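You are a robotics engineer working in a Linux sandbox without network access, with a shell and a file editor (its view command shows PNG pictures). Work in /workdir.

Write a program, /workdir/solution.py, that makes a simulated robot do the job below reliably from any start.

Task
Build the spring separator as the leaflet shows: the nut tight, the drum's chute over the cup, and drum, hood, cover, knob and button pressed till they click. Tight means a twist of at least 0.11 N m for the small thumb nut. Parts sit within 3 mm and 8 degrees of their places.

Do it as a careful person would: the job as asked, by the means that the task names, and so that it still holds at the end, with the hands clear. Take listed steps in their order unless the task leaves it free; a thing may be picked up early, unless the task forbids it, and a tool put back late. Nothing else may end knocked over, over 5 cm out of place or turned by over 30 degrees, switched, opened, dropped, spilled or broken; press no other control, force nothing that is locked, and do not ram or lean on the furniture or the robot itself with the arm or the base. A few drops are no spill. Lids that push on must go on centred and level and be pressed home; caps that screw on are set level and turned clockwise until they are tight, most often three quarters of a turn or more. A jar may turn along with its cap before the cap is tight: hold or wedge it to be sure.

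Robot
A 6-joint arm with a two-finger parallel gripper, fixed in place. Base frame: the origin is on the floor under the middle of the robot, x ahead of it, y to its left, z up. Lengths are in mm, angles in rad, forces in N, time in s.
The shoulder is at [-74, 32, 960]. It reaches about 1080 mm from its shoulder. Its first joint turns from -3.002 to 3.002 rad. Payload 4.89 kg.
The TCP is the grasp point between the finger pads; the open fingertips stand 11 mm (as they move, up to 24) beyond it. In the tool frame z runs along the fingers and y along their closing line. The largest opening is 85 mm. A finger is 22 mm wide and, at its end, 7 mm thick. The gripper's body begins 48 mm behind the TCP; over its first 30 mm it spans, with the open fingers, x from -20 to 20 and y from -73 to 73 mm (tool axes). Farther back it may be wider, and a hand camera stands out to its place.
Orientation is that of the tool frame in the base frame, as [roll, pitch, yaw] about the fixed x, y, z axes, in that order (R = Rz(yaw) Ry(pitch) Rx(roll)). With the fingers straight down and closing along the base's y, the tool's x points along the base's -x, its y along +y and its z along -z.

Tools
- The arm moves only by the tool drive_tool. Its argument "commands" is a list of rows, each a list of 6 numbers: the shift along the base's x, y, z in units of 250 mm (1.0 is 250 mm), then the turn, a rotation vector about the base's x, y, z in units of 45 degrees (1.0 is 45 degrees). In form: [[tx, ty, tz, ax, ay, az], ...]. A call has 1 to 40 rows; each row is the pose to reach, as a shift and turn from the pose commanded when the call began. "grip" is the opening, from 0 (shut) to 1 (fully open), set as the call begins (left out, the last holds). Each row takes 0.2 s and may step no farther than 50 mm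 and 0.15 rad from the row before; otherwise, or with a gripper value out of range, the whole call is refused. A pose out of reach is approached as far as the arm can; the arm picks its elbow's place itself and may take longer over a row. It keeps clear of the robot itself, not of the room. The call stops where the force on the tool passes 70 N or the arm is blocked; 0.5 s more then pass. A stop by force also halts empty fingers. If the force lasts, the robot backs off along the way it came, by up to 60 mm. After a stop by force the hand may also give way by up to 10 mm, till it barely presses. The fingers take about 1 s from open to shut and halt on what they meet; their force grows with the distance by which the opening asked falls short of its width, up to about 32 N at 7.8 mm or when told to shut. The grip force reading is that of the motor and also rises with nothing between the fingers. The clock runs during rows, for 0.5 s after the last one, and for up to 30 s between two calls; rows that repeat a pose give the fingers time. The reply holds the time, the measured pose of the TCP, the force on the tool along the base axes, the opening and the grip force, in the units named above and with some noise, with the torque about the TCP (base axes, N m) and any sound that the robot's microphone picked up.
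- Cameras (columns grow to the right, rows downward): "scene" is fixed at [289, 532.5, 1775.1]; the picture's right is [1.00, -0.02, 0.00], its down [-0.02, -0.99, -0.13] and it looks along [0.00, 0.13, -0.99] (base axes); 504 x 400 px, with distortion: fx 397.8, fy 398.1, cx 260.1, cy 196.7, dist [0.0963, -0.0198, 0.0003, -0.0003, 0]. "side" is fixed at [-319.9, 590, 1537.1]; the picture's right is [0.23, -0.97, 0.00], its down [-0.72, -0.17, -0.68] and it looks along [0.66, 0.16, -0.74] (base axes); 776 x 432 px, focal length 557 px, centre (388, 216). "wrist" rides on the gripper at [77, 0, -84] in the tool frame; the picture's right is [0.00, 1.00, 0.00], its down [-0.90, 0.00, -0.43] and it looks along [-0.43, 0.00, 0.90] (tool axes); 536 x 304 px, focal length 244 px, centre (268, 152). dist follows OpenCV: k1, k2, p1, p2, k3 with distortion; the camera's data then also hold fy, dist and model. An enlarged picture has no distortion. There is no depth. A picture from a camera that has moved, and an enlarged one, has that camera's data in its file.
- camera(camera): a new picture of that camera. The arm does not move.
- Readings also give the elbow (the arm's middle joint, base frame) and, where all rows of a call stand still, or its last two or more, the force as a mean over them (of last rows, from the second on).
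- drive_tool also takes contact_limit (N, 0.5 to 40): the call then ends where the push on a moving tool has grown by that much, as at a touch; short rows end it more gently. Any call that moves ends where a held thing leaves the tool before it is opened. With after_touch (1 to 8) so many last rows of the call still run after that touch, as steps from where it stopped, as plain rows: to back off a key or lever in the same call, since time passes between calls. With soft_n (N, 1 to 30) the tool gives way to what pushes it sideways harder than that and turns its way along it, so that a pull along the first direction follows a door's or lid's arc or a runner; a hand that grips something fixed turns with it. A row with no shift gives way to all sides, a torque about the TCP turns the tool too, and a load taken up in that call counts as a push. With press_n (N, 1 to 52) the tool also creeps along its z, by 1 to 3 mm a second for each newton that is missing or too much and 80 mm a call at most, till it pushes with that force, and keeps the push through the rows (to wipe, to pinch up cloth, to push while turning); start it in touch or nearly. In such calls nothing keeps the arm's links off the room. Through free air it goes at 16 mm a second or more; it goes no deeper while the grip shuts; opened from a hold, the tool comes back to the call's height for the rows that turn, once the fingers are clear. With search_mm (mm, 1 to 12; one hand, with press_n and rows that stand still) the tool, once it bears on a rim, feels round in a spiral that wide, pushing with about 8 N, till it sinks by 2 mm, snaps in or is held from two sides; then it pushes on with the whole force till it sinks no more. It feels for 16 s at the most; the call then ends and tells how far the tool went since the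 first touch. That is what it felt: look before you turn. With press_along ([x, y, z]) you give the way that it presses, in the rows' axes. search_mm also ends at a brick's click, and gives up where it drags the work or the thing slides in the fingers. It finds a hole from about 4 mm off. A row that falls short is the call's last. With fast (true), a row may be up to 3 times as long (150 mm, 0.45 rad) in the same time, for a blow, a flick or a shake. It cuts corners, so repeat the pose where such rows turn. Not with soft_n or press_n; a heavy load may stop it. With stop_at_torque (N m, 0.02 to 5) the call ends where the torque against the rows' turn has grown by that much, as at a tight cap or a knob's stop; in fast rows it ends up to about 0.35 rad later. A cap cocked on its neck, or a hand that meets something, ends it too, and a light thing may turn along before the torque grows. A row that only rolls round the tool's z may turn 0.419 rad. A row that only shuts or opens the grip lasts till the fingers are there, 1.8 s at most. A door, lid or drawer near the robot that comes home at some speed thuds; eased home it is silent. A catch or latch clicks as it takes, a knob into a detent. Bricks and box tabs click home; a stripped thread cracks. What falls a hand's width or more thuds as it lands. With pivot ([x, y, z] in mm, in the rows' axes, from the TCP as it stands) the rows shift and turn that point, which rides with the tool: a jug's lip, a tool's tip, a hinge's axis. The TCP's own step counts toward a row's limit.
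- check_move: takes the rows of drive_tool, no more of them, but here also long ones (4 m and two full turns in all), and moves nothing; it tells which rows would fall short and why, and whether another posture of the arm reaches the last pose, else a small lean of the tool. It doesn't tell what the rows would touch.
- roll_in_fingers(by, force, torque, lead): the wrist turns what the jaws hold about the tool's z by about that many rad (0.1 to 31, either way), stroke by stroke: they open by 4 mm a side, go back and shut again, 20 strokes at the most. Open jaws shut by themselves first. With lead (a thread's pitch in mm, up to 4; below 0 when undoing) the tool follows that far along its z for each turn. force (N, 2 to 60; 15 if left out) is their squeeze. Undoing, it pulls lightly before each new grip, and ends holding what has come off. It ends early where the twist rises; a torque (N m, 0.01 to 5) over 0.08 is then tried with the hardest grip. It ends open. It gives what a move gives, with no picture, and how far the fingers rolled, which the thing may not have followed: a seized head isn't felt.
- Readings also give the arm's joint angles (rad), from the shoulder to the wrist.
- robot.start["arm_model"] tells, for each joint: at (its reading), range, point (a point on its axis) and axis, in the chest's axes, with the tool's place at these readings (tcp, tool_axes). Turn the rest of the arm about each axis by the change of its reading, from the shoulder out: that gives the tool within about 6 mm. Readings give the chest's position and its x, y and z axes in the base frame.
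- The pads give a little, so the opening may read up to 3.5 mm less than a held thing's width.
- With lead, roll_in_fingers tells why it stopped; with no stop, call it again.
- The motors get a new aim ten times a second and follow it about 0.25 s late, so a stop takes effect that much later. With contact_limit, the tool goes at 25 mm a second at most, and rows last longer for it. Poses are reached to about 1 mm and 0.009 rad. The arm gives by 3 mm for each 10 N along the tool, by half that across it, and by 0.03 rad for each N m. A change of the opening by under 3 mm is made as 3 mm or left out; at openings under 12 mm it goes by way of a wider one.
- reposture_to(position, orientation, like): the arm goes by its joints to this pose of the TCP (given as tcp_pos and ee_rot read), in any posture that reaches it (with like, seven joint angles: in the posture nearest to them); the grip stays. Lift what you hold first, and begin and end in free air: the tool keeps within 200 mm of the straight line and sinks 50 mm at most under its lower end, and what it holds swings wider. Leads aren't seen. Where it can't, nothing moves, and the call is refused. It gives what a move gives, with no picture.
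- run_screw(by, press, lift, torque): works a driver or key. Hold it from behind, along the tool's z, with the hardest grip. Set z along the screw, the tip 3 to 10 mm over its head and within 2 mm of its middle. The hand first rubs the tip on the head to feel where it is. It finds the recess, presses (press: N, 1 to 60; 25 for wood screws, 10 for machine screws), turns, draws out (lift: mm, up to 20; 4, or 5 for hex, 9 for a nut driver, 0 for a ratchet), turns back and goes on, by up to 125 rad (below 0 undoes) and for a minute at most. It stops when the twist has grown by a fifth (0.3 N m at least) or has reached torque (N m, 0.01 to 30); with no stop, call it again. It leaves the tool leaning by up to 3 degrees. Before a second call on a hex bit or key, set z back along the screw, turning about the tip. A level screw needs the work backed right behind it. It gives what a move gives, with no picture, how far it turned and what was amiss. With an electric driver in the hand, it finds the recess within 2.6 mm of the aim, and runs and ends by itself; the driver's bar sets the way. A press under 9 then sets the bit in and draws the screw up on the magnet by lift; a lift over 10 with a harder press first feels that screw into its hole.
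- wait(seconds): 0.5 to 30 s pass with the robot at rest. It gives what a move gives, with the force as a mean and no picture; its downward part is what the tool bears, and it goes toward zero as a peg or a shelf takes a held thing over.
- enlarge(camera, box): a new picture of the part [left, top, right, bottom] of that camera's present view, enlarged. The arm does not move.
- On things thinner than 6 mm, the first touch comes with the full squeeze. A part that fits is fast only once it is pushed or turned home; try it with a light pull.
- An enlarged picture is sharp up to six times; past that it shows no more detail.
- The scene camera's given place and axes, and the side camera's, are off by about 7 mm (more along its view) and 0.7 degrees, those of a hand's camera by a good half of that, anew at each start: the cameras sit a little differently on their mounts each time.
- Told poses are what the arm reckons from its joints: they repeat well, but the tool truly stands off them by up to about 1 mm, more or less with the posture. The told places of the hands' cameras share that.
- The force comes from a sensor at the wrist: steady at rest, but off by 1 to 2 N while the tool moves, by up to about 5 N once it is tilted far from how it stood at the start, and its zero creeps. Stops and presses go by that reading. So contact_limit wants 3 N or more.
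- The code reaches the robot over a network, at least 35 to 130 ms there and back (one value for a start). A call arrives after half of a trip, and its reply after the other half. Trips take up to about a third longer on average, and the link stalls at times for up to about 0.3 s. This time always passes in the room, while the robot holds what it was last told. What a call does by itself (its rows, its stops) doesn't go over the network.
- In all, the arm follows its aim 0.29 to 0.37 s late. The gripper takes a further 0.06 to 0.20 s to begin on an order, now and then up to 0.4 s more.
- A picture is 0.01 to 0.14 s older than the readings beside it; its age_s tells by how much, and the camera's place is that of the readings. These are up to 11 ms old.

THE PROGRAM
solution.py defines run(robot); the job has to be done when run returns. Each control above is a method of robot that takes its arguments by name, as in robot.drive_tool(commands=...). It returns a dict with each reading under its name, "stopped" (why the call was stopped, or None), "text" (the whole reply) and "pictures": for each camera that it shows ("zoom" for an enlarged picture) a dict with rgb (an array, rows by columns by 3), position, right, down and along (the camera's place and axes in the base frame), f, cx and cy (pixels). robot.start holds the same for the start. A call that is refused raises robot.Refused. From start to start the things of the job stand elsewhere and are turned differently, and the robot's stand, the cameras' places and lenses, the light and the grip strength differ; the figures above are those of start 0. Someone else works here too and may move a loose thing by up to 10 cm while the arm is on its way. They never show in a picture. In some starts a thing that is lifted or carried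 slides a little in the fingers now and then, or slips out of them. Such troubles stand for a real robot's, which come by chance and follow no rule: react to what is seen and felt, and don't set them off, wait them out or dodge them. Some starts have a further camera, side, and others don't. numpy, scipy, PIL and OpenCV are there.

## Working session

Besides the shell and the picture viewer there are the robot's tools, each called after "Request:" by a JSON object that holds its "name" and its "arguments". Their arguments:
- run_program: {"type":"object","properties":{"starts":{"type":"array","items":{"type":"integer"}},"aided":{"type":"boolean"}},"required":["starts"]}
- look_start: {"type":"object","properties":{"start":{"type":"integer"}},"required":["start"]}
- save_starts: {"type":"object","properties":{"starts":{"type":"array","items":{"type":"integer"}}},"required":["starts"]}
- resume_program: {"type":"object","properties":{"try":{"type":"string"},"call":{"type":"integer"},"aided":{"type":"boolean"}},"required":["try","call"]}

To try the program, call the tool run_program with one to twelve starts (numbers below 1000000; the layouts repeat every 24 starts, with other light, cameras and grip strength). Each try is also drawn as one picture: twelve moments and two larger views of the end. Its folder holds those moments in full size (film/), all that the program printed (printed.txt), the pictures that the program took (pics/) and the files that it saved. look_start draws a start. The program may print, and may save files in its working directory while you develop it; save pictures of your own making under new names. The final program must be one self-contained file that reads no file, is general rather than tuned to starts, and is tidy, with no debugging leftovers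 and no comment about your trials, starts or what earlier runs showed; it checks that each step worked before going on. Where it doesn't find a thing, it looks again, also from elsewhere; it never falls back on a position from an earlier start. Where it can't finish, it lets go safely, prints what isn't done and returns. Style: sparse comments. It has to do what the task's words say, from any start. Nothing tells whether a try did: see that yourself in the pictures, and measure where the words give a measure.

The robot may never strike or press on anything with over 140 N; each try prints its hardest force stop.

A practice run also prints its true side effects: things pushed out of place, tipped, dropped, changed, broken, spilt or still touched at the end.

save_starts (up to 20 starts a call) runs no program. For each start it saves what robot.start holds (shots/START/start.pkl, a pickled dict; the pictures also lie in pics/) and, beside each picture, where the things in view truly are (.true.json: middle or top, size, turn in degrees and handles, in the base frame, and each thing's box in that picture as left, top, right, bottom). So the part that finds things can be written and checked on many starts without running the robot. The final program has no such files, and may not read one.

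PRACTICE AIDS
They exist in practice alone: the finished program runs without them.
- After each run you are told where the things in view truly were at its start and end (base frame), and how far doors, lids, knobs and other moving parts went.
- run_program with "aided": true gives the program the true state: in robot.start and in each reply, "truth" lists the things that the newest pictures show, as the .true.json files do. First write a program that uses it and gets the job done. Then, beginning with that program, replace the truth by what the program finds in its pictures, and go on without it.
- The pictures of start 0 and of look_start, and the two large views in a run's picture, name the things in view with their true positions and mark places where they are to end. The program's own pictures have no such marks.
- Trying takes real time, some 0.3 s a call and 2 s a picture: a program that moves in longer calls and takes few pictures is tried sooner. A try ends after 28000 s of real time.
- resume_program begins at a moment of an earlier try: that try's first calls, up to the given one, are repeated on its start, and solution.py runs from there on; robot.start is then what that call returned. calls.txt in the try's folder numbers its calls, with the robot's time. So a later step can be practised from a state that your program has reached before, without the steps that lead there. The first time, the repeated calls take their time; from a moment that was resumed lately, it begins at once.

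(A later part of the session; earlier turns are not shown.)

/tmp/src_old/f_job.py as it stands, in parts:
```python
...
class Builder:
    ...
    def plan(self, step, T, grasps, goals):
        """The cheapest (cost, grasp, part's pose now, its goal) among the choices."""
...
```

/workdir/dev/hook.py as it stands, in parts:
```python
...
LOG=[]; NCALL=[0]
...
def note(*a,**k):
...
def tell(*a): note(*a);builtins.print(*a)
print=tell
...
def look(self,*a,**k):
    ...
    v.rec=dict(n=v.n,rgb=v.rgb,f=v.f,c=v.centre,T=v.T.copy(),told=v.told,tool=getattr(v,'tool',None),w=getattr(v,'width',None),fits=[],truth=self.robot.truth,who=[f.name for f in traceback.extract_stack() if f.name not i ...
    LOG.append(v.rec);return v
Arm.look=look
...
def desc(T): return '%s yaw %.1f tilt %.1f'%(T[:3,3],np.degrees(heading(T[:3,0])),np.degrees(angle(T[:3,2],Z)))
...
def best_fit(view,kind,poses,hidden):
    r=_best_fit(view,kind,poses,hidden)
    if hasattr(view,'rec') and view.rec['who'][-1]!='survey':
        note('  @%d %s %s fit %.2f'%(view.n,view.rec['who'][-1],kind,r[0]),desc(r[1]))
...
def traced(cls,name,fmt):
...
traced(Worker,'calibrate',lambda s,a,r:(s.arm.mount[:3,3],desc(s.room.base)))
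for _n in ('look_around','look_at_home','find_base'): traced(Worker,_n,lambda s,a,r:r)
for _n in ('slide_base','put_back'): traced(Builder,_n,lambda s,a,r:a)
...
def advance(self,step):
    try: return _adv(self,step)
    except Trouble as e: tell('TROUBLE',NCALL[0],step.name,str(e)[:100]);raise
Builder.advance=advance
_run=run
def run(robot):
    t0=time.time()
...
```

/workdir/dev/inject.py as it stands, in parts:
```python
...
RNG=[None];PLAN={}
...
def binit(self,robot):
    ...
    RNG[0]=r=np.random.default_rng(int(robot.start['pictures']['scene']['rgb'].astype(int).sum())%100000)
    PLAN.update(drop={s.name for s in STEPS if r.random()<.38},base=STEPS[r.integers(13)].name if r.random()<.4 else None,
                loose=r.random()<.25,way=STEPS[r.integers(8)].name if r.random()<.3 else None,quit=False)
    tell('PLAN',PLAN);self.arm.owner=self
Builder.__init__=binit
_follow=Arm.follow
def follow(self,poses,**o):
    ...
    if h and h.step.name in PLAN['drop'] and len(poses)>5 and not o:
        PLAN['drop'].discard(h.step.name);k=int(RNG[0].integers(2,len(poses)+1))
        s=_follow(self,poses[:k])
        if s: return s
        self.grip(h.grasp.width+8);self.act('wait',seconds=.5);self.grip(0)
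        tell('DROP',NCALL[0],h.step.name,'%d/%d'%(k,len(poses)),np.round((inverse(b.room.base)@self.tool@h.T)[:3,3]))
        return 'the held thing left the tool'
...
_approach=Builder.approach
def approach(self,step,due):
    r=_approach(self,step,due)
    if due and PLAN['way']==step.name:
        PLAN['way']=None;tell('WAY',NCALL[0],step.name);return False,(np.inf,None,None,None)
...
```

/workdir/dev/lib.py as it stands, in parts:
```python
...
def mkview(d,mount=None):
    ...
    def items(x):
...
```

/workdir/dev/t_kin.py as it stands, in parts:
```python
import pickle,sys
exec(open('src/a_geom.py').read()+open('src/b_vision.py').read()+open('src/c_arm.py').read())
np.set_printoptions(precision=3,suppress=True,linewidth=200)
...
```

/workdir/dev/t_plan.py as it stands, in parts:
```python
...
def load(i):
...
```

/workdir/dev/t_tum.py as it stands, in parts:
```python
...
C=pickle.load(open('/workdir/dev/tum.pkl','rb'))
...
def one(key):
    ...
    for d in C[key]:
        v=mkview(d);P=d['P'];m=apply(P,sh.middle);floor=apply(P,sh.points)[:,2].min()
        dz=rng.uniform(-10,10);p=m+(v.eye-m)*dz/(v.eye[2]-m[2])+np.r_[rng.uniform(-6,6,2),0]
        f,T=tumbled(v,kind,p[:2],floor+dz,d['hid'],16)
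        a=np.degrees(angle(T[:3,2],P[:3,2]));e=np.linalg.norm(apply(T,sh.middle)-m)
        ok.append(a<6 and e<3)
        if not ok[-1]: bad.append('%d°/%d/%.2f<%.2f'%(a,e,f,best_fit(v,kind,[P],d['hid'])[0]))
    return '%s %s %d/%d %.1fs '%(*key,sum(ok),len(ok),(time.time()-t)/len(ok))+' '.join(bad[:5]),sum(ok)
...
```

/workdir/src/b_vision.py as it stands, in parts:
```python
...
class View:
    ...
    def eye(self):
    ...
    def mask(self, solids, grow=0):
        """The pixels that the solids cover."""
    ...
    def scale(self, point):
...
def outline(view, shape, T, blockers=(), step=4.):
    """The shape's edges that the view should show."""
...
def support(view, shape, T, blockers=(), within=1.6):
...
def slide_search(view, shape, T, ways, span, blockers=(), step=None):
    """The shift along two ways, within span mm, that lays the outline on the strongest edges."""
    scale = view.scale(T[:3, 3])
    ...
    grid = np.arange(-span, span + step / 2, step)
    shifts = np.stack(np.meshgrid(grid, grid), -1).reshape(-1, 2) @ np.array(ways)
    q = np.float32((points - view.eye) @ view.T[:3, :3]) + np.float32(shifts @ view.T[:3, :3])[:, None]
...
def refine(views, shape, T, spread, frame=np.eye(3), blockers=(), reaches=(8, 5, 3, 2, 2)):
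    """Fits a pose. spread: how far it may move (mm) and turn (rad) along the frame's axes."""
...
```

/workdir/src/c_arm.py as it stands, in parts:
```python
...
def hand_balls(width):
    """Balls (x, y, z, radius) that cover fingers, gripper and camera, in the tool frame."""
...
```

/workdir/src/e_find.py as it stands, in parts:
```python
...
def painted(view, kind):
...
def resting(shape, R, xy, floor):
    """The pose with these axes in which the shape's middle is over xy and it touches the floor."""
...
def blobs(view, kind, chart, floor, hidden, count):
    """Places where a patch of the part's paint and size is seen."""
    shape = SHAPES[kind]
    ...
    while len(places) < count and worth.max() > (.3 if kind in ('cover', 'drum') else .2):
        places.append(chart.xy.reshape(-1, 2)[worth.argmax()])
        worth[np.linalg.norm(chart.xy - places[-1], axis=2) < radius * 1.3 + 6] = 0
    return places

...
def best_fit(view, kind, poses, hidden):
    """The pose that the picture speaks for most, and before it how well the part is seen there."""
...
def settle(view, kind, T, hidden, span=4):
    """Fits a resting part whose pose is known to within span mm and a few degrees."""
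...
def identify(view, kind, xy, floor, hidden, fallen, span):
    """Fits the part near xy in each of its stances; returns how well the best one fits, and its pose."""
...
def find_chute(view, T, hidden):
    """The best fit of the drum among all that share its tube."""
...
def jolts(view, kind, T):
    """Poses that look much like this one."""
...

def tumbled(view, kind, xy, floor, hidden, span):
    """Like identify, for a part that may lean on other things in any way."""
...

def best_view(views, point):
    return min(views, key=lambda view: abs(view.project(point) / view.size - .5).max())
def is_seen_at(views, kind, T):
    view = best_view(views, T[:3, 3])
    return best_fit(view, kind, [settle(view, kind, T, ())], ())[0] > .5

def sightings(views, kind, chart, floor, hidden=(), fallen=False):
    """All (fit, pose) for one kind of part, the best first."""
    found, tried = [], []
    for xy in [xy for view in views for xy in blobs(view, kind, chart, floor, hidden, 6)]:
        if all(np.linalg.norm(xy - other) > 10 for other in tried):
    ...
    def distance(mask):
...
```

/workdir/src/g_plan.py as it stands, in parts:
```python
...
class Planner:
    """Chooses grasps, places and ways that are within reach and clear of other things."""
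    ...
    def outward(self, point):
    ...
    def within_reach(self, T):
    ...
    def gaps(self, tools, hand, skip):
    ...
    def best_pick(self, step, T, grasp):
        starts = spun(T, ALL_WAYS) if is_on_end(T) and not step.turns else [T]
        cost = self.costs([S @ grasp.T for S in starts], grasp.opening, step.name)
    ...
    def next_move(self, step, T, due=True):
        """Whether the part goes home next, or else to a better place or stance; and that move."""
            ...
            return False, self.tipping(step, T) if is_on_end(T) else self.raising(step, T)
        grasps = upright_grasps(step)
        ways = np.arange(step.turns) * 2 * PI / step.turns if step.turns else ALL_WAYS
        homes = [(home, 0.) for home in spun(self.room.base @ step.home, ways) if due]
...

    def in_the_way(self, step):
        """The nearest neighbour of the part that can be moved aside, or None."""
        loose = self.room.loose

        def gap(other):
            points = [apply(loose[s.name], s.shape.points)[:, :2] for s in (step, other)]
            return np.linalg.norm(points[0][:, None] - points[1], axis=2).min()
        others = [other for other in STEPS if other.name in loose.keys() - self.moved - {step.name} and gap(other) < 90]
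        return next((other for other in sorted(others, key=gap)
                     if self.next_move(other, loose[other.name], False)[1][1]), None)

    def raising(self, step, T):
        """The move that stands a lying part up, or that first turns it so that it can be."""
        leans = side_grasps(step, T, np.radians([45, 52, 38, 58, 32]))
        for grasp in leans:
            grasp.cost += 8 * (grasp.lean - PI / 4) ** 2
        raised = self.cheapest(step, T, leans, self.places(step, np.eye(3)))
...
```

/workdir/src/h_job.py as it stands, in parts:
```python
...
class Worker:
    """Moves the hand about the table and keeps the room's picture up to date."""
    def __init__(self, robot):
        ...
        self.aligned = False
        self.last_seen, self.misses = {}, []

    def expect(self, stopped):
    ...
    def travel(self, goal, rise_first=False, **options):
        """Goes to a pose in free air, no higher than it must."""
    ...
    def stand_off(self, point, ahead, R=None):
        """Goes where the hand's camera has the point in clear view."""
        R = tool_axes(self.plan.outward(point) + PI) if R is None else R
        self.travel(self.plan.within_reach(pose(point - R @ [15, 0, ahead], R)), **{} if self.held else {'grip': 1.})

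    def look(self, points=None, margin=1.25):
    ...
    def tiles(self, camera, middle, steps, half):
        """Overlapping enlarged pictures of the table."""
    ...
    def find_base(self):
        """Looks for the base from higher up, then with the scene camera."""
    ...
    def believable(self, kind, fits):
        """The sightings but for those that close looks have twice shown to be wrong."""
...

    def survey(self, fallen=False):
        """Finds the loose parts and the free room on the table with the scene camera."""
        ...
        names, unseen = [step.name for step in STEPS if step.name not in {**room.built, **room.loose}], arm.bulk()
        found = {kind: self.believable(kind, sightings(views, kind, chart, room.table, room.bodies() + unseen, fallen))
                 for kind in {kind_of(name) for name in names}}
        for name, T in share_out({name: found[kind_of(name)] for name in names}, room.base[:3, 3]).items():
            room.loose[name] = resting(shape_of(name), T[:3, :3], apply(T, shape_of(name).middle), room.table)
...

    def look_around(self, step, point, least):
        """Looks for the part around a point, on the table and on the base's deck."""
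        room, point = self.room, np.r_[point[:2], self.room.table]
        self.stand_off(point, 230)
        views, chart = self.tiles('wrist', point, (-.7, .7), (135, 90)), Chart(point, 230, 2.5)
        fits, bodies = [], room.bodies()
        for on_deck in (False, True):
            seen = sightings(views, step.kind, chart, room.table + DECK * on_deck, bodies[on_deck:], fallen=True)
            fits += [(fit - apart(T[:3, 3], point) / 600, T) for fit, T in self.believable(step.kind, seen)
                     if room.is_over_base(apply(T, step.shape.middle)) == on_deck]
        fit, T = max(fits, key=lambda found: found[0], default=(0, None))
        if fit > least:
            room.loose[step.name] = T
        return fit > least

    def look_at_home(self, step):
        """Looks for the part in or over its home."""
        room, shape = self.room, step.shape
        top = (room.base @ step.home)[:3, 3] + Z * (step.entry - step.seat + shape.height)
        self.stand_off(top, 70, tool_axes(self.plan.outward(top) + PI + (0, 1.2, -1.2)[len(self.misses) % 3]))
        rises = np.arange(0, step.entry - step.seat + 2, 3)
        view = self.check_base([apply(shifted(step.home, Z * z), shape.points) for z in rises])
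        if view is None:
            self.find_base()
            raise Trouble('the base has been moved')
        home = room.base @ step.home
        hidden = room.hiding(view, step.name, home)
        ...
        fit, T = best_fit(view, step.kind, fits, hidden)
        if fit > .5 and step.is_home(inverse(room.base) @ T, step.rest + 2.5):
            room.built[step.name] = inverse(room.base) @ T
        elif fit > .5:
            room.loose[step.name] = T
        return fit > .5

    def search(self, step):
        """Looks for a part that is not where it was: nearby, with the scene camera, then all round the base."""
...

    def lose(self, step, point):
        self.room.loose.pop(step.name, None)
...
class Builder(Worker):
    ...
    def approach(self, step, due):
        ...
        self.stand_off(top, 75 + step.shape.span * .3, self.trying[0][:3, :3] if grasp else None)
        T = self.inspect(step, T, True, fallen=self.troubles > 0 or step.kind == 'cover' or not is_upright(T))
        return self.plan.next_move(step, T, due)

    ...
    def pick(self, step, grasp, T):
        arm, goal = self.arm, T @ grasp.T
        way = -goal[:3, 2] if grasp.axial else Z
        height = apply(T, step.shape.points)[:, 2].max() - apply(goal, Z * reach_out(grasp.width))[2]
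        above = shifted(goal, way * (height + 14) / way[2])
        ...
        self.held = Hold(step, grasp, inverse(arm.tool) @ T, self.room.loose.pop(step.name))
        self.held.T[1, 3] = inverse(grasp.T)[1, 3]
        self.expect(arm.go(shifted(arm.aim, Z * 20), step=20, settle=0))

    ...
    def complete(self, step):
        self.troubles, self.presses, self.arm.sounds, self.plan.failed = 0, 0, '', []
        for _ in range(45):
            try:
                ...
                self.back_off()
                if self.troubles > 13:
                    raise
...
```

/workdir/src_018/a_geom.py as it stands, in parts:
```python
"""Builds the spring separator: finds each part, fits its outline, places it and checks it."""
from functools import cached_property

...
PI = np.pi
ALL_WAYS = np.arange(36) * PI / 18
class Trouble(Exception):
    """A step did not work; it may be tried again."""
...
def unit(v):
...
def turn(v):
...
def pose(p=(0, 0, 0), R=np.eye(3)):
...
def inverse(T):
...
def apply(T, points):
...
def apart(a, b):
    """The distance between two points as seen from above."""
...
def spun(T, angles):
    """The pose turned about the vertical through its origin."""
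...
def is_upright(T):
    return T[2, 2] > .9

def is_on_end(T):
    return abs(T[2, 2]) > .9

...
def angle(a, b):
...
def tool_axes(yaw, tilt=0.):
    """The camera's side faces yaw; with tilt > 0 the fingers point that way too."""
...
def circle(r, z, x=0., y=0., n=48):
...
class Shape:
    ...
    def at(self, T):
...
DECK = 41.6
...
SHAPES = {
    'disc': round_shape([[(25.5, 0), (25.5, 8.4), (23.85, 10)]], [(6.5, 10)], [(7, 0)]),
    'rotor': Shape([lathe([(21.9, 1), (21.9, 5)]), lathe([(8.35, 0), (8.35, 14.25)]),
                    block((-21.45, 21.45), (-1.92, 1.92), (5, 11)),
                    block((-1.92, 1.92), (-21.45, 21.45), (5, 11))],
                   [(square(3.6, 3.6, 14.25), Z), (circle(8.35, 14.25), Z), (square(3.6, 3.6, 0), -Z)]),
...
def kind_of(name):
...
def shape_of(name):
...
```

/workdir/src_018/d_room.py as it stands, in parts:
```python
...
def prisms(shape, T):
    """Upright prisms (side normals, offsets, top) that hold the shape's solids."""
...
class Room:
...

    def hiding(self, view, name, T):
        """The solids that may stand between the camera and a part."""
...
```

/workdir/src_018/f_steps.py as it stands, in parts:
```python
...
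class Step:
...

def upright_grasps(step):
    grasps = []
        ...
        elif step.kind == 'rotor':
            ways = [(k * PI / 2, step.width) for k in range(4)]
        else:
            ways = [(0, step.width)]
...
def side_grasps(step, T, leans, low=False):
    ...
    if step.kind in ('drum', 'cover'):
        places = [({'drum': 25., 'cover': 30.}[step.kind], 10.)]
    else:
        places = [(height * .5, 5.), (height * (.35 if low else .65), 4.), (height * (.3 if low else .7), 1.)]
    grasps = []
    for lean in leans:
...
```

```bash
cd /workdir && python - <<'E'
s=open('src/e_find.py').read()
a=s.index('def tumbled');b=s.index('def best_view')
s=s[:a]+'''def weigh(views, kind, T):
    """How much the views speak for a pose, how well the part is seen there, and the pose."""
    fit = np.mean([best_fit(view, kind, [T], ())[0] for view in views])
    edges = sum(len(outline(view, SHAPES[kind], T)[0]) for view in views)
    return fit * edges ** POW * (1 + .04 * T[2, 2]), fit, T


def tumbled(views, kind, xy, floor):
    """Like identify, for a part that may lean on other things in any way."""
    shape, view, found = SHAPES[kind], views[0], []
    reaches = np.maximum(np.array([3, 2, 1.5, 1, .6, .5]) * view.scale(np.r_[xy[:2], floor]), 2).round()

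    def polish(T):
        T = slide_search(view, shape, T, view.T[:3, :2].T, 6, step=1.2)[0]
        if len(views) > 1:
            ray = unit(apply(T, shape.middle) - view.eye)
            T = slide_search(views[1], shape, T, [ray, 0 * ray], 16, step=1.5)[0]
        T = refine(views, shape, T, [5, 5, 10, .2, .2, .2], reaches=reaches)
        return weigh(views, kind, T)
    spins = np.radians({'rotor': (0, 30, 60), 'cover': range(0, 180, 30)}.get(kind, [0]))
    for k in range(120):
        R = turn(Z * 2.4 * k) @ turn(Y * np.arccos(1 - (k + .5) / 60)) @ turn(-Z * 2.4 * k)
        found += [slide_search(view, shape, resting(shape, R @ turn(Z * a), xy, floor), [X, Y], 16, step=2.7)
                  for a in spins]
    fits = [polish(T) for T, _ in sorted(found, key=lambda pair: -pair[1])[:16]]
    for _ in range(4):
        best = max(fits, key=lambda fit: fit[0])
        fits = [best] + [polish(T) for T in jolts(view, kind, best[2])]
        if max(fit[0] for fit in fits) < best[0] * 1.01:
            break
    _, fit, T = max(fits, key=lambda fit: fit[0])
    return find_chute(view, T, ()) if kind == 'drum' else (fit, T)


POW = .3
'''+s[b:]
open('src/e_find.py','w').write(s)
E
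cat > dev/mktum.py <<'E'
exec(open('/workdir/dev/lib.py').read())
rng=np.random.default_rng(0);C={}
for f in sorted(glob.glob('/workdir/runs/01[6-8]_*/LOG.pkl')):
    L=pickle.load(open(f,'rb'))
    for d,e in zip(L,L[1:]):
        if d['who'][-2:]==['approach','inspect'] and e['who'][-2:]==['pick','inspect'] and e['fits'] and e['fits'][-1][3]>.8:
            k,T,hid,s=e['fits'][-1]
            a=np.degrees(angle(unit(T[:3,3]-d['T'][:3,3]),unit(T[:3,3]-e['T'][:3,3])))
            C.setdefault(k,[]).append(dict(v=[dict({a:x[a] for a in ('rgb','f','c','T','tool','w')},hid=x['fits'][-1][2]) for x in (d,e)],P=T,a=a))
out={(k,''):sorted(v,key=lambda d:-d['a'])[:10] for k,v in C.items()}
pickle.dump(out,open('/workdir/dev/tum.pkl','wb'));print({k:int(v[-1]['a']) for k,v in out.items()})
E
python - <<'E'
s=open('/workdir/dev/t_tum.py').read()
s=s.replace("v=mkview(d);P","V=[mkview(x) for x in d['v']];v=V[0];[w.hand.extend(x['hid']) for w,x in zip(V,d['v'])];P").replace("tumbled(v,kind,p[:2],floor+dz,d['hid'],16)","tumbled(V,kind,p[:2],floor+dz)").replace("best_fit(v,kind,[P],d['hid'])[0]","weigh(V,kind,P)[1]")
open('/workdir/dev/t_tum.py','w').write(s)
E
python dev/mktum.py && time python dev/t_tum.py v
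```

```text
{('disc', ''): 12, ('rotor', ''): 11, ('nut', ''): 10, ('battery', ''): 9, ('button', ''): 10, ('knob', ''): 10, ('cover', ''): 14, ('cup', ''): 9, ('drum', ''): 9, ('ring', ''): 12, ('hood', ''): 11, ('hopper', ''): 10}
disc  10/10 0.8s 
rotor  10/10 2.3s 
nut  10/10 0.9s 
battery  9/10 1.4s 178°/1/0.66<0.42
button  9/10 1.0s 83°/1/0.61<0.89
knob  7/10 1.2s 84°/5/0.33<0.62 24°/4/0.50<0.81 21°/3/0.49<0.78
cover  9/10 6.9s 179°/0/0.75<0.96
cup  10/10 1.1s 
drum  7/10 3.3s 82°/25/0.23<0.71 6°/10/0.42<0.68 6°/2/0.44<0.74
ring  10/10 1.2s 
hood  10/10 1.1s 
hopper  10/10 1.8s 
111 of 120
real	2m1.020s
user	3m47.501s
sys	0m0.348s
```

```bash
cd /workdir && python - <<'E'
def sub(f,a,b):
    s=open(f).read();assert s.count(a)==1,(f,a,s.count(a));open(f,'w').write(s.replace(a,b))
def cut(f,a,b,new):
    s=open(f).read();assert s.count(a)==1 and s.count(b)>=1,(a,b);i=s.index(a);j=s.index(b,i);open(f,'w').write(s[:i]+new+s[j:])
sub('src/a_geom.py','return T[2, 2] > .9','return T[2, 2] > .65')
sub('src/a_geom.py','return abs(T[2, 2]) > .9','return abs(T[2, 2]) > .65')
sub('src/b_vision.py','"""The shift along two ways, within','"""The shift along the ways, within')
sub('src/b_vision.py',"np.stack(np.meshgrid(grid, grid), -1).reshape(-1, 2) @ np.array(ways)","np.stack(np.meshgrid(*[grid] * len(ways)), -1).reshape(-1, len(ways)) @ np.array(ways)")
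f='src/e_find.py'
sub(f,'"""Places where a patch of the part\'s paint and size is seen."""','"""The clearest patches of the part\'s paint and size, as (worth, place)."""')
sub(f,'''        places.append(chart.xy.reshape(-1, 2)[worth.argmax()])
        worth[np.linalg.norm(chart.xy - places[-1], axis=2) < radius * 1.3 + 6] = 0
''','''        places.append((worth.max(), chart.xy.reshape(-1, 2)[worth.argmax()]))
        worth[np.linalg.norm(chart.xy - places[-1][1], axis=2) < radius * 1.3 + 6] = 0
''')
sub(f,"for xy in [xy for view in views for xy in blobs(view, kind, chart, floor, hidden, 6)]:","for xy in [xy for view in views for _, xy in blobs(view, kind, chart, floor, hidden, 6)]:")
sub(f,"edges ** POW","edges ** .3")
sub(f,"POW = .3\n","")
sub(f,'''        if len(views) > 1:
            ray = unit(apply(T, shape.middle) - view.eye)
            T = slide_search(views[1], shape, T, [ray, 0 * ray], 16, step=1.5)[0]
        T = refine(views, shape, T, [5, 5, 10, .2, .2, .2], reaches=reaches)
        return weigh(views, kind, T)
''','''        T = slide_search(views[1], shape, T, [unit(apply(T, shape.middle) - view.eye)], 24, step=1.5)[0]
        return weigh(views, kind, refine(views, shape, T, [5, 5, 10, .2, .2, .2], reaches=reaches))
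''')
sub(f,'''    _, fit, T = max(fits, key=lambda fit: fit[0])
    return find_chute(view, T, ()) if kind == 'drum' else (fit, T)
''','''    T = max(fits, key=lambda fit: fit[0])[2]
    return find_chute(view, T, ())[1] if kind == 'drum' else T
''')
sub(f,'"""Like identify, for a part that may lean on other things in any way."""','"""The pose of a part near xy that may lean on other things in any way."""')
sub(f,"settle(view, kind, T, ())], ())[0] > .5","settle(view, kind, T, ())], ())[0] > .4")

f='src/d_room.py'
sub(f,'''    def hiding(self''','''    def distance(self, point):
        """How far the nearest known thing is from a point."""
        return min(np.hypot(max((normals @ point[:2] - offsets).max(), 0), max(point[2] - top, 0))
                   for shape, T in self.things() for normals, offsets, top in prisms(shape, T))

    def is_another(self, name, T):
        """Whether another part is known to be where this one seems to be."""
        middle = apply(T, shape_of(name).middle)
        return any(np.linalg.norm(apply(P, shape.middle) - middle) < 7 for shape, P in self.things(name))

    def hiding(self''')

f='src/f_steps.py'
sub(f,'''            ways = [(k * PI / 2, step.width) for k in range(4)]
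''','''            ways = [(k * PI / (6 if leaning else 2), step.width) for k in range(12 if leaning else 4)]
''')
sub(f,"def upright_grasps(step):","def upright_grasps(step, leaning=False):")
sub(f,'''        places = [({'drum': 25., 'cover': 30.}[step.kind], 10.)]
''','''        places = [({'drum': 25., 'cover': 30.}[step.kind], 10.)]
    elif step.kind == 'hopper':
        places, width = ([(2., 5.)], 22.2) if low else ([(30., 8.), (30., 4.)], width)
''')

f='src/g_plan.py'
sub(f,"starts = spun(T, ALL_WAYS) if is_on_end(T) and not step.turns else [T]","starts = [T @ S for S in spun(pose(), ALL_WAYS if is_on_end(T) and not step.turns else [0])]")
sub(f,'''        grasps = upright_grasps(step)
        ways''','''        leaning = angle(T[:3, 2], Z) > .07
        grasps, due = upright_grasps(step, leaning), due and not leaning
        ways''')
cut(f,"    def in_the_way","    def raising",'''    def in_the_way(self, step):
        """The nearest neighbour that keeps the hand from the part and can be moved aside, or None."""
        loose = self.room.loose

        def gap(other):
            points = [apply(loose[s.name], s.shape.points)[:, :2] for s in (step, other)]
            return np.linalg.norm(points[0][:, None] - points[1], axis=2).min()
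        others = [other for other in STEPS if other.name in loose.keys() - self.moved - {step.name} and gap(other) < 90]
        cleared = Planner(self.kin, copy(self.room))
        cleared.room.loose = {name: T for name, T in loose.items() if name not in [other.name for other in others]}
        if not cleared.next_move(step, loose[step.name])[1][1]:
            return None
        return next((other for other in sorted(others, key=gap)
                     if self.next_move(other, loose[other.name], False)[1][1]), None)

''')
sub('src/a_geom.py',"from functools","from copy import copy\nfrom functools")

f='src/h_job.py'
sub(f,"        self.last_seen, self.misses = {}, []\n","        self.last_seen, self.misses, self.looks = {}, [], None\n")
sub(f,'''        self.travel(self.plan.within_reach(pose(point - R @ [15, 0, ahead], R)), **{} if self.held else {'grip': 1.})
''','''        for lift in range(0, 120, 15):
            goal = self.plan.within_reach(pose(point - R @ [15, 0, ahead] + Z * lift, R))
            if self.plan.gaps([goal], hand_balls(85), None)[0] > 30:
                break
        self.travel(goal, **{} if self.held else {'grip': 1.})
''')
sub(f,"    def survey(self, fallen=False):","    def survey(self, fallen=None):")
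sub(f,'''        found = {kind: self.believable(kind, sightings(views, kind, chart, room.table, room.bodies() + unseen, fallen))
                 for kind in {kind_of(name) for name in names}}
''','''        hidden = room.bodies() + unseen
        found = {kind: self.believable(kind, sightings(views, kind, chart, room.table, hidden, kind == fallen))
                 for kind in {kind_of(name) for name in names}}
''')
cut(f,"    def look_around","    def look_at_home",'''    def look_around(self, step, point, least):
        """Yields the likely poses of the part around a point: on the table, on the deck or against other things."""
        room, shape, point = self.room, step.shape, np.r_[point[:2], self.room.table]
        self.stand_off(point, 240)
        views, chart = self.tiles('wrist', point, (-.7, .7), (135, 90)), Chart(point, 230, 2.5)
        fits = []
        for rise in (0, *(DECK + np.array([0, 14, 34, 54, 72, 92]))):
            floor = room.table + rise
            hidden = [body for other, T in room.things() for body in other.at(T)
                      if body[:, 2].max() > floor + 5 or other is shape]
            if rise <= DECK:
                fits += [(fit, T) for fit, T in sightings(views, step.kind, chart, floor, hidden, fallen=True)
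                         if room.is_over_base(apply(T, shape.middle)) == (rise > 0)]
            fits += [(.4 + worth / 3, resting(shape, np.eye(3), xy, floor))
                     for view in views for worth, xy in blobs(view, step.kind, chart, floor, hidden, 2)
                     if 0 < room.distance(np.r_[xy, floor + 10]) < shape.span / 2 + 5]
        fits = [(fit - apart(T[:3, 3], point) / 600, T) for fit, T in self.believable(step.kind, fits)]
        for _ in range(2):
            fit, best = max(fits, key=lambda found: found[0], default=(0, None))
            if fit > least:
                yield best
                fits = [(fit, T) for fit, T in fits if apart(*(apply(P, shape.middle) for P in (T, best))) > 25]

''')
sub(f,'''        """Looks for the part in or over its home."""''','''        """The part's pose if it is in or over its home, else None."""''')
sub(f,'''        if fit > .5 and step.is_home(inverse(room.base) @ T, step.rest + 2.5):
            room.built[step.name] = inverse(room.base) @ T
        elif fit > .5:
            room.loose[step.name] = T
        return fit > .5
''','''        return T if fit > .5 else None
''')
cut(f,"    def search","    def lose",'''    def guesses(self, step):
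        """Yields poses (or None) for a part that is lost: from nearby, the scene camera, then all round the base."""
        room, near = self.room, self.last_seen.get(step.name)
        if near is not None:
            if apart(near, (room.base @ step.home)[:3, 3]) < 70:
                yield self.look_at_home(step)
            yield from self.look_around(step, near, .45)
        self.survey(fallen=step.kind)
        yield room.loose.get(step.name)
        yield self.look_at_home(step)
        around = pose(room.base[:3, 3], turn(Z * self.plan.outward(room.base[:3, 3])))
        for ahead, aside in ((0, 0), (-130, 0), (-110, 250), (50, 250), (130, 0), (50, -250), (-110, -250)):
            yield from self.look_around(step, apply(around, (ahead, aside, 0)), .25)

    def search(self, step):
        """Goes on looking for a part until there is a guess that is worth a close look."""
        room, self.looks = self.room, self.looks or self.guesses(step)
        T = next((T for T in self.looks if T is not None), None)
        if T is None:
            self.looks = None
            raise Trouble('the %s was not found' % step.name)
        if step.is_home(inverse(room.base) @ T, step.rest + 2.5):
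            room.built[step.name] = inverse(room.base) @ T
        else:
            room.loose[step.name] = T

    def examine(self, step, T):
        """Looks from three sides at a part that may lean on something; returns the clearest view and the pose."""
        shape, middle, views = step.shape, apply(T, step.shape.middle), []
        for roll in (1.9, 0, -1.9):
            self.stand_off(middle, 110, tool_axes(self.plan.outward(middle) + PI + roll))
            views.append(self.look(middle + circle(shape.span / 2 + 18, 0), margin=1.))
            views[-1].hand += self.room.hiding(views[-1], step.name, T)
        views.sort(key=lambda view: -np.mean(painted(view, step.kind) & ~view.mask(view.hand)) / view.scale(middle) ** 2)
        found = tumbled(views, step.kind, middle, apply(T, shape.points)[:, 2].min())
        return views[0], max(weigh(views, step.kind, T), weigh(views, step.kind, found), key=lambda fit: fit[0])[2]

    def inspect(self, step, T, first, fallen=False):
        """A close look at a loose part; returns its pose."""
        room, shape, span = self.room, step.shape, 16 if first else 3
        points, middle, guess = apply(T, shape.points), apply(T, shape.middle), T
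        view = self.look([points + way * span for way in (X, -X, Y, -Y)], margin=1.)
        hidden = room.hiding(view, step.name, T)
        fits = [settle(view, step.kind, T, hidden, 4)]
        if first:
            floor = points[:, 2].min() if room.is_over_base(middle) else room.table
            any_stance = fallen or step.kind == 'cover' or not is_upright(T)
            fits.append(identify(view, step.kind, middle, floor, hidden, any_stance, span)[1])
        fit, T = best_fit(view, step.kind, fits, hidden)
        if fallen and support(view, shape, T, hidden) < .88 and room.distance(middle, step.name) < shape.span / 2 + 10:
            view, T = self.examine(step, T if fit > .3 else guess)
            fit, hidden = best_fit(view, step.kind, [T], ())[0], ()
        if fit < .15 or support(view, shape, T, hidden) < max(.55, 1 - fit) or room.is_another(step.name, T):
            self.lose(step, middle)
        room.loose[step.name] = T
        return T

''')
sub('src/d_room.py','def distance(self, point):','def distance(self, point, skip=None):')
sub('src/d_room.py','for shape, T in self.things() for normals, offsets, top in prisms(shape, T))','for shape, T in self.things(skip) for normals, offsets, top in prisms(shape, T))')
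sub(f,"T = self.inspect(step, T, True, fallen=self.troubles > 0 or step.kind == 'cover' or not is_upright(T))\n        return self.plan.next_move(step, T, due)","return self.plan.next_move(step, self.inspect(step, T, True, fallen=self.troubles > 0), due)")
sub(f,"way = -goal[:3, 2] if grasp.axial else Z\n","way = -goal[:3, 2] if grasp.axial else T[:3, 2]\n")
sub(f,'''        self.held.T[1, 3] = inverse(grasp.T)[1, 3]
''','''        self.held.T[1, 3], self.looks = inverse(grasp.T)[1, 3], None
''')
sub(f,"        self.troubles, self.presses, self.arm.sounds, self.plan.failed = 0, 0, '', []\n        for _ in range(45):","        self.troubles, self.presses, self.arm.sounds, self.plan.failed, self.looks = 0, 0, '', [], None\n        for _ in range(70):")
sub(f,"if self.troubles > 13:","if self.troubles > 20:")

f='dev/hook.py'
sub(f,"for _n in ('look_around','look_at_home','find_base'): traced(Worker,_n,lambda s,a,r:r)","traced(Worker,'find_base',lambda s,a,r:r)\ntraced(Worker,'search',lambda s,a,r:(a[0].name,desc(s.room.loose[a[0].name]) if a[0].name in s.room.loose else 'home'))\ntraced(Worker,'examine',lambda s,a,r:(a[0].name,r[0].n,desc(r[1]),apply(r[1],a[0].shape.middle)))")
sub(f,"view.rec['who'][-1]!='survey':","view.rec['who'][-1] not in ('survey','look_around') and sys._getframe(1).f_code.co_name not in ('weigh','<listcomp>','find_chute'):")
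sub(f,"    LOG.append(v.rec);return v","    r=getattr(getattr(self,'owner',None),'room',None)\n    if r is not None: v.rec['room']=dict(base=r.base,table=r.table,built=dict(r.built),loose=dict(r.loose))\n    LOG.append(v.rec);return v")
sub(f,"_run=run\n","_winit=Worker.__init__\ndef winit(self,robot): _winit(self,robot);self.arm.owner=self\nWorker.__init__=winit\n_run=run\n")
E
sed -i 's/f,T=tumbled(V,kind,p\[:2\],floor+dz)/T=tumbled(V,kind,p[:2],floor+dz);f=weigh(V,kind,T)[1]/' dev/t_tum.py; ./mk.sh dev/hook.py; sed -n 1,22p dev/t_plan.py | cut -c1-220
```

```text
exec(open('/workdir/dev/sets.py').read().split("\nif __name")[0])
import sys,time
def load(i):
    s=pickle.load(open(f'shots/{i}/start.pkl','rb'))
    tr=json.load(open(f'shots/{i}/pics/000_scene.true.json'));tr=tr if isinstance(tr,list) else tr.get('things') or list(tr.values())[0]
    return s,tr
if __name__=='__main__':
  for i in range(24):
    s,tr=load(i);base,parts=true_poses(tr);kin=Kinematics(s)
    o=kin.origin
    print(i,'base r %.0f'%apart(base[:3,3],o),' '.join('%s%s:%.0f'%(k,'' if is_upright(T) else '(L%.0f)'%np.degrees(wrap(heading(T[:3,2])-heading(T[:3,3]-o))),apart(apply(T,SHAPES[k].middle),o)) for k,T in parts if not i
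```

```bash
cd /workdir && python - <<'E'
def sub(f,a,b):
    s=open(f).read();assert s.count(a)==1,(f,a,s.count(a));open(f,'w').write(s.replace(a,b))
sub('src/d_room.py','''    def is_another(self, name, T):
        """Whether another part is known to be where this one seems to be."""
        middle = apply(T, shape_of(name).middle)
        return any(np.linalg.norm(apply(P, shape.middle) - middle) < 7 for shape, P in self.things(name))
''','''    def is_twin(self, name, T):
        """Whether another part of the same kind is known to be where this one seems to be."""
        return any(shape is shape_of(name) and apart(apply(P, shape.middle), apply(T, shape.middle)) < 12
                   for shape, P in self.things(name))
''')
f='src/h_job.py'
sub(f,'room.is_another(','room.is_twin(')
sub(f,'''            self.find_base()
            raise Trouble('the base has been moved')
        home =''','''            self.find_base()
            return None
        home =''')
sub('dev/hook.py',"tell('TROUBLE'","note('TROUBLE'")
f='dev/inject.py'
sub(f,"if r.random()<.38}","if r.random()<.6}")
sub(f,"tell('PLAN',PLAN)","note('PLAN',PLAN)")
sub(f,"tell('DROP'","note('DROP'")
sub(f,'''        PLAN['drop'].discard(h.step.name);k=int(RNG[0].integers(2,len(poses)+1))
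''','''        over=[i+1 for i,T in enumerate(poses) if np.all(abs((inverse(b.room.base)@T@h.T)[:2,3])<[125,75])]
        if not over or not b.to_home: return _follow(self,poses,**o)
        PLAN['drop'].discard(h.step.name);k=int(RNG[0].choice(over))
''')
sub(f,"    r=_approach(self,step,due)\n","    r=_approach(self,step,due);self.to_home=r[0]\n")
E
cat > dev/drops.py <<'E'
import sys,glob,re
for f in sorted(glob.glob('/workdir/runs/%s_*/log.txt'%sys.argv[1])):
    out=[];cur=None
    for l in open(f):
        w=l.split()
        if l.startswith('DROP'): out.append('\n  %s@%s:'%(w[2] if w[3][0].isdigit() else w[3],w[1]))
        elif l.startswith(('BASE','LOOSE','WAY')): out.append(w[0])
        elif l.startswith('search'): m=re.search(r'tilt ([\d.]+)',l);out.append('s%d'%float(m[1]) if m else 'sH')
        elif l.startswith('examine'): out.append('X%d#%s'%(float(re.search(r'tilt ([\d.]+)',l)[1]),re.search(r"', (\d+),",l)[1]))
        elif l.startswith('survey'): out.append('SURV')
        elif l.startswith('TROUBLE') and 'slipped' not in l: out.append('T%s(%s)'%(w[1],next((k for k in ('where','found','way','missed','met','go in','held','moved','short','reach') if k in l),l[12:60].strip())))
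        elif l.startswith('hold'): out.append('h' if 'True' in l else 'h!')
        elif l.startswith('finish') and 'True' in l: out.append('|')
        elif l.startswith(('Stopped','Traceback')): out.append(l[:40].strip())
    t=re.sub(r'(h \| )+h \|','h |',' '.join(out))
    print(f.split('/')[-2][4:],t if 'v' in sys.argv else t.replace('\n ',''))
E
./mk.sh dev/hook.py dev/inject.py
```

```text
(no output)
```

Request:
{"name": "run_program", "arguments": {"starts": [504,505,506,508,509,512]}}

```text
start 504: the program ran to its end; ended at 254 s after 169 calls; force stops 0; side effects: none; picture: runs/020_start504/film.png
truly, at the start (base frame, mm): separator base middle [305.0, 745.0, 779.0], turned 0.0 degrees; floor disc middle [178.0, 612.0, 745.0], turned -18.0 degrees; rotor middle [274.0, 613.0, 747.0], turned -82.0 degrees; catch cup middle [392.0, 584.0, 758.0], turned -103.0 degrees; baffle ring middle [140.0, 734.0, 749.0], turned -178.0 degrees; hopper middle [211.0, 864.0, 758.0], turned -46.0 degrees; battery middle [509.0, 765.0, 765.0], turned -135.0 degrees; battery middle [513.0, 655.0, 765.0], turned 78.0 degrees; small thumb nut middle [460.0, 755.0, 747.0], turned 171.0 degrees; separator drum middle [74.0, 822.0, 765.0], turned -179.0 degrees; drum hood middle [87.0, 612.0, 750.0], turned 87.0 degrees; battery cover middle [487.0, 872.0, 761.0], turned 46.0 degrees; speed knob middle [464.0, 648.0, 749.0], turned -137.0 degrees; run button middle [303.0, 891.0, 747.0], turned -19.0 degrees; triangle ring middle [-13.0, 612.0, 745.0], turned 20.0 degrees; round ring middle [-68.0, 680.0, 745.0], turned 0.0 degrees
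truly, at the end (base frame, mm): separator base middle [305.0, 745.0, 779.0], turned 0.0 degrees; floor disc middle [244.0, 750.0, 787.0], turned -161.0 degrees; rotor middle [202.0, 830.0, 747.0], turned -175.0 degrees; catch cup middle [392.0, 584.0, 758.0], turned -103.0 degrees; baffle ring middle [140.0, 734.0, 749.0], turned -178.0 degrees; hopper middle [198.0, 875.0, 758.0], turned -100.0 degrees; battery middle [509.0, 765.0, 765.0], turned -135.0 degrees; battery middle [513.0, 655.0, 765.0], turned 78.0 degrees; small thumb nut middle [460.0, 755.0, 747.0], turned 171.0 degrees; separator drum middle [74.0, 822.0, 765.0], turned -179.0 degrees; drum hood middle [87.0, 612.0, 750.0], turned 87.0 degrees; battery cover middle [487.0, 872.0, 761.0], turned 46.0 degrees; speed knob middle [464.0, 648.0, 749.0], turned -137.0 degrees; run button middle [303.0, 891.0, 747.0], turned -19.0 degrees; separator leaflet middle [219.0, 1057.0, 873.0], turned -7.0 degrees; ladder lock middle [-12.0, 886.0, 745.0], turned 15.0 degrees
Stopped: there is no way to take the rotor. Not done: rotor, nut, rear battery, front battery, button, knob, cover, cup, drum, ring, hood, hopper.
real 420 s, 169 calls

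start 505: the program ran to its end; ended at 1227 s after 778 calls; force stops 0; side effects: none; picture: runs/020_start505/film.png
truly, at the start (base frame, mm): separator base middle [328.0, 806.0, 779.0], turned -8.0 degrees; floor disc middle [169.0, 652.0, 745.0], turned 4.0 degrees; rotor middle [153.0, 759.0, 747.0], turned 1.0 degrees; catch cup middle [468.0, 683.0, 758.0], turned -109.0 degrees; baffle ring middle [64.0, 781.0, 749.0], turned 13.0 degrees; hopper middle [244.0, 944.0, 758.0], turned 27.0 degrees; battery middle [476.0, 901.0, 765.0], turned 166.0 degrees; battery middle [334.0, 664.0, 765.0], turned -150.0 degrees; small thumb nut middle [545.0, 613.0, 747.0], turned 58.0 degrees; separator drum middle [129.0, 889.0, 765.0], turned 13.0 degrees; drum hood middle [96.0, 632.0, 750.0], turned -177.0 degrees; battery cover middle [356.0, 935.0, 761.0], turned -83.0 degrees; speed knob middle [340.0, 610.0, 749.0], turned -171.0 degrees; run button middle [245.0, 679.0, 747.0], turned 61.0 degrees
truly, at the end (base frame, mm): separator base middle [328.0, 805.0, 779.0], turned -8.0 degrees; floor disc middle [267.0, 819.0, 787.0], turned -37.0 degrees; rotor middle [268.0, 819.0, 799.0], turned -9.0 degrees; catch cup middle [335.0, 810.0, 800.0], turned -63.0 degrees; baffle ring middle [268.0, 819.0, 855.0], turned 42.0 degrees; hopper middle [268.0, 819.0, 883.0], turned 167.0 degrees; battery middle [410.0, 828.0, 807.0], turned 168.0 degrees; battery middle [406.0, 795.0, 807.0], turned -159.0 degrees; small thumb nut middle [267.0, 819.0, 813.0], turned 57.0 degrees; separator drum middle [279.0, 817.0, 818.0], turned -10.0 degrees; drum hood middle [267.0, 819.0, 866.0], turned 0.0 degrees; battery cover middle [408.0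, 812.0, 809.0], turned -9.0 degrees; speed knob middle [399.0, 753.0, 791.0], turned 116.0 degrees; run button middle [350.0, 759.0, 790.0], turned 57.0 degrees; separator leaflet middle [242.0, 1104.0, 873.0], turned 0.0 degrees; wedge cord lock middle [-12.0, 800.0, 746.0], turned -25.0 degrees
WAY 67 rotor
real 1179 s, 778 calls

start 506: the program ran to its end; ended at 1518 s after 858 calls; force stops 0; side effects: none; picture: runs/020_start506/film.png
truly, at the start (base frame, mm): separator base middle [550.0, 513.0, 779.0], turned -46.0 degrees; floor disc middle [332.0, 482.0, 745.0], turned -50.0 degrees; rotor middle [434.0, 390.0, 747.0], turned -114.0 degrees; catch cup middle [712.0, 541.0, 758.0], turned 159.0 degrees; baffle ring middle [405.0, 627.0, 749.0], turned -31.0 degrees; hopper middle [569.0, 659.0, 758.0], turned 47.0 degrees; battery middle [786.0, 463.0, 765.0], turned -177.0 degrees; battery middle [453.0, 468.0, 765.0], turned 85.0 degrees; small thumb nut middle [490.0, 317.0, 747.0], turned -17.0 degrees; separator drum middle [469.0, 714.0, 765.0], turned 110.0 degrees; drum hood middle [268.0, 586.0, 750.0], turned -47.0 degrees; battery cover middle [703.0, 385.0, 761.0], turned -76.0 degrees; speed knob middle [382.0, 525.0, 749.0], turned -169.0 degrees; run button middle [664.0, 578.0, 747.0], turned -127.0 degrees; locating pin middle [670.0, 212.0, 764.0], turned -45.0 degrees; locating pin middle [700.0, 182.0, 764.0], turned -45.0 degrees
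truly, at the end (base frame, mm): separator base middle [550.0, 513.0, 779.0], turned -46.0 degrees; floor disc middle [511.0, 561.0, 787.0], turned -131.0 degrees; rotor middle [511.0, 561.0, 799.0], turned -134.0 degrees; catch cup middle [558.0, 512.0, 800.0], turned -97.0 degrees; baffle ring middle [511.0, 562.0, 855.0], turned 31.0 degrees; hopper middle [511.0, 561.0, 883.0], turned 82.0 degrees; battery middle [628.0, 480.0, 807.0], turned -153.0 degrees; battery middle [605.0, 458.0, 807.0], turned 18.0 degrees; small thumb nut middle [511.0, 562.0, 813.0], turned 139.0 degrees; separator drum middle [519.0, 553.0, 818.0], turned -47.0 degrees; drum hood middle [511.0, 562.0, 866.0], turned -99.0 degrees; battery cover middle [617.0, 469.0, 809.0], turned 133.0 degrees; speed knob middle [574.0, 428.0, 791.0], turned -24.0 degrees; run button middle [538.0, 463.0, 790.0], turned -53.0 degrees; separator leaflet middle [762.0, 744.0, 873.0], turned -54.0 degrees; wedge cord lock middle [310.0, 751.0, 746.0], turned -70.0 degrees
BASE 274 rear battery
WAY 301 front battery
real 1408 s, 858 calls

start 508: the program ran to its end; ended at 812 s after 406 calls; force stops 0; side effects: none; picture: runs/020_start508/film.png
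truly, at the start (base frame, mm): separator base middle [205.0, 745.0, 779.0], turned 0.0 degrees; floor disc middle [1.0, 595.0, 745.0], turned 162.0 degrees; rotor middle [85.0, 620.0, 747.0], turned 40.0 degrees; catch cup middle [399.0, 695.0, 758.0], turned -149.0 degrees; baffle ring middle [-28.0, 747.0, 749.0], turned -20.0 degrees; hopper middle [171.0, 893.0, 758.0], turned 180.0 degrees; battery middle [373.0, 796.0, 765.0], turned -163.0 degrees; battery middle [287.0, 585.0, 765.0], turned -176.0 degrees; small thumb nut middle [255.0, 648.0, 747.0], turned -81.0 degrees; separator drum middle [291.0, 863.0, 765.0], turned -19.0 degrees; drum hood middle [79.0, 866.0, 750.0], turned -102.0 degrees; battery cover middle [403.0, 878.0, 761.0], turned -121.0 degrees; speed knob middle [323.0, 638.0, 749.0], turned 61.0 degrees; run button middle [428.0, 580.0, 747.0], turned 86.0 degrees
truly, at the end (base frame, mm): separator base middle [205.0, 745.0, 779.0], turned 0.0 degrees; floor disc middle [143.0, 750.0, 787.0], turned 62.0 degrees; rotor middle [142.0, 749.0, 799.0], turned 0.0 degrees; catch cup middle [428.0, 692.0, 758.0], turned -147.0 degrees; baffle ring middle [-28.0, 747.0, 749.0], turned -20.0 degrees; hopper middle [171.0, 893.0, 758.0], turned 180.0 degrees; battery middle [283.0, 780.0, 807.0], turned -108.0 degrees; battery middle [283.0, 747.0, 807.0], turned 19.0 degrees; small thumb nut middle [143.0, 750.0, 813.0], turned -118.0 degrees; separator drum middle [291.0, 863.0, 765.0], turned -19.0 degrees; drum hood middle [79.0, 866.0, 750.0], turned -102.0 degrees; battery cover middle [403.0, 878.0, 761.0], turned -121.0 degrees; speed knob middle [323.0, 638.0, 749.0], turned 61.0 degrees; run button middle [255.0, 757.0, 792.0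], turned 78.0 degrees; separator leaflet middle [190.0, 1044.0, 873.0], turned 3.0 degrees; stop collar middle [515.0, 810.0, 754.0], turned 0.0 degrees
Stopped: there is no way to take the button. Not done: button, knob, cover, cup, drum, ring, hood, hopper.
real 822 s, 406 calls

start 509: the program ran to its end; ended at 945 s after 593 calls; force stops 0; side effects: none; picture: runs/020_start509/film.png
truly, at the start (base frame, mm): separator base middle [484.0, 468.0, 779.0], turned -37.0 degrees; floor disc middle [337.0, 427.0, 745.0], turned -63.0 degrees; rotor middle [302.0, 557.0, 747.0], turned -111.0 degrees; catch cup middle [688.0, 441.0, 758.0], turned -146.0 degrees; baffle ring middle [544.0, 619.0, 749.0], turned 171.0 degrees; hopper middle [646.0, 507.0, 758.0], turned 51.0 degrees; battery middle [727.0, 318.0, 765.0], turned -154.0 degrees; battery middle [479.0, 308.0, 765.0], turned -33.0 degrees; small thumb nut middle [577.0, 275.0, 747.0], turned -90.0 degrees; separator drum middle [458.0, 715.0, 765.0], turned 49.0 degrees; drum hood middle [403.0, 340.0, 750.0], turned 72.0 degrees; battery cover middle [815.0, 396.0, 761.0], turned 30.0 degrees; speed knob middle [765.0, 466.0, 749.0], turned 69.0 degrees; run button middle [699.0, 532.0, 747.0], turned 81.0 degrees; punch middle [700.0, 171.0, 767.0], turned -45.0 degrees; locating pin middle [670.0, 142.0, 764.0], turned -45.0 degrees
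truly, at the end (base frame, mm): separator base middle [484.0, 468.0, 779.0], turned -37.0 degrees; floor disc middle [438.0, 509.0, 787.0], turned -140.0 degrees; rotor middle [437.0, 509.0, 799.0], turned 141.0 degrees; catch cup middle [492.0, 468.0, 800.0], turned -142.0 degrees; baffle ring middle [437.0, 509.0, 855.0], turned -146.0 degrees; hopper middle [437.0, 509.0, 883.0], turned 22.0 degrees; battery middle [548.0, 423.0, 807.0], turned -142.0 degrees; battery middle [566.0, 449.0, 807.0], turned 120.0 degrees; small thumb nut middle [437.0, 509.0, 813.0], turned -40.0 degrees; separator drum middle [447.0, 502.0, 818.0], turned -38.0 degrees; drum hood middle [437.0, 509.0, 866.0], turned -14.0 degrees; battery cover middle [557.0, 435.0, 809.0], turned -37.0 degrees; speed knob middle [521.0, 387.0, 791.0], turned 152.0 degrees; run button middle [481.0, 417.0, 790.0], turned 125.0 degrees; wedge cord lock middle [309.0, 680.0, 746.0], turned -70.0 degrees; triangle ring middle [211.0, 583.0, 745.0], turned -25.0 degrees
WAY 370 cover
real 1028 s, 593 calls

start 512: the program ran to its end; ended at 1300 s after 1397 calls; force stops 0; side effects: sep key on the floor; picture: runs/020_start512/film.png
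truly, at the start (base frame, mm): separator base middle [198.0, 689.0, 779.0], turned -3.0 degrees; floor disc middle [86.0, 529.0, 745.0], turned 11.0 degrees; rotor middle [270.0, 539.0, 747.0], turned -32.0 degrees; catch cup middle [350.0, 538.0, 758.0], turned -27.0 degrees; baffle ring middle [-17.0, 665.0, 749.0], turned 88.0 degrees; hopper middle [111.0, 803.0, 758.0], turned -13.0 degrees; battery middle [418.0, 570.0, 765.0], turned 98.0 degrees; battery middle [409.0, 721.0, 765.0], turned 100.0 degrees; small thumb nut middle [130.0, 591.0, 747.0], turned 19.0 degrees; separator drum middle [9.0, 825.0, 776.0], turned -47.0 degrees; drum hood middle [-12.0, 560.0, 750.0], turned 34.0 degrees; battery cover middle [347.0, 827.0, 761.0], turned 108.0 degrees; speed knob middle [472.0, 532.0, 749.0], turned -172.0 degrees; run button middle [407.0, 671.0, 747.0], turned 70.0 degrees
truly, at the end (base frame, mm): separator base middle [198.0, 689.0, 779.0], turned -3.0 degrees; floor disc middle [137.0, 697.0, 787.0], turned -145.0 degrees; rotor middle [137.0, 697.0, 799.0], turned -93.0 degrees; catch cup middle [350.0, 538.0, 758.0], turned -27.0 degrees; baffle ring middle [-17.0, 665.0, 749.0], turned 88.0 degrees; hopper middle [111.0, 803.0, 758.0], turned -13.0 degrees; battery middle [276.0, 687.0, 807.0], turned 20.0 degrees; battery middle [278.0, 719.0, 807.0], turned 98.0 degrees; small thumb nut middle [137.0, 697.0, 813.0], turned 50.0 degrees; separator drum middle [9.0, 825.0, 776.0], turned -47.0 degrees; drum hood middle [-12.0, 560.0, 750.0], turned 34.0 degrees; battery cover middle [347.0, 827.0, 761.0], turned 108.0 degrees; speed knob middle [472.0, 532.0, 749.0], turned -172.0 degrees; run button middle [519.0, 441.0, 7.0], turned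 6.0 degrees; locating pin middle [524.0, 574.0, 764.0], turned 0.0 degrees; punch middle [524.0, 616.0, 767.0], turned 0.0 degrees
WAY 150 nut
BASE 202 rear battery
Stopped: the button was not found. Not done: button, knob, cover, cup, drum, ring, hood, hopper.
real 1390 s, 1397 calls
```

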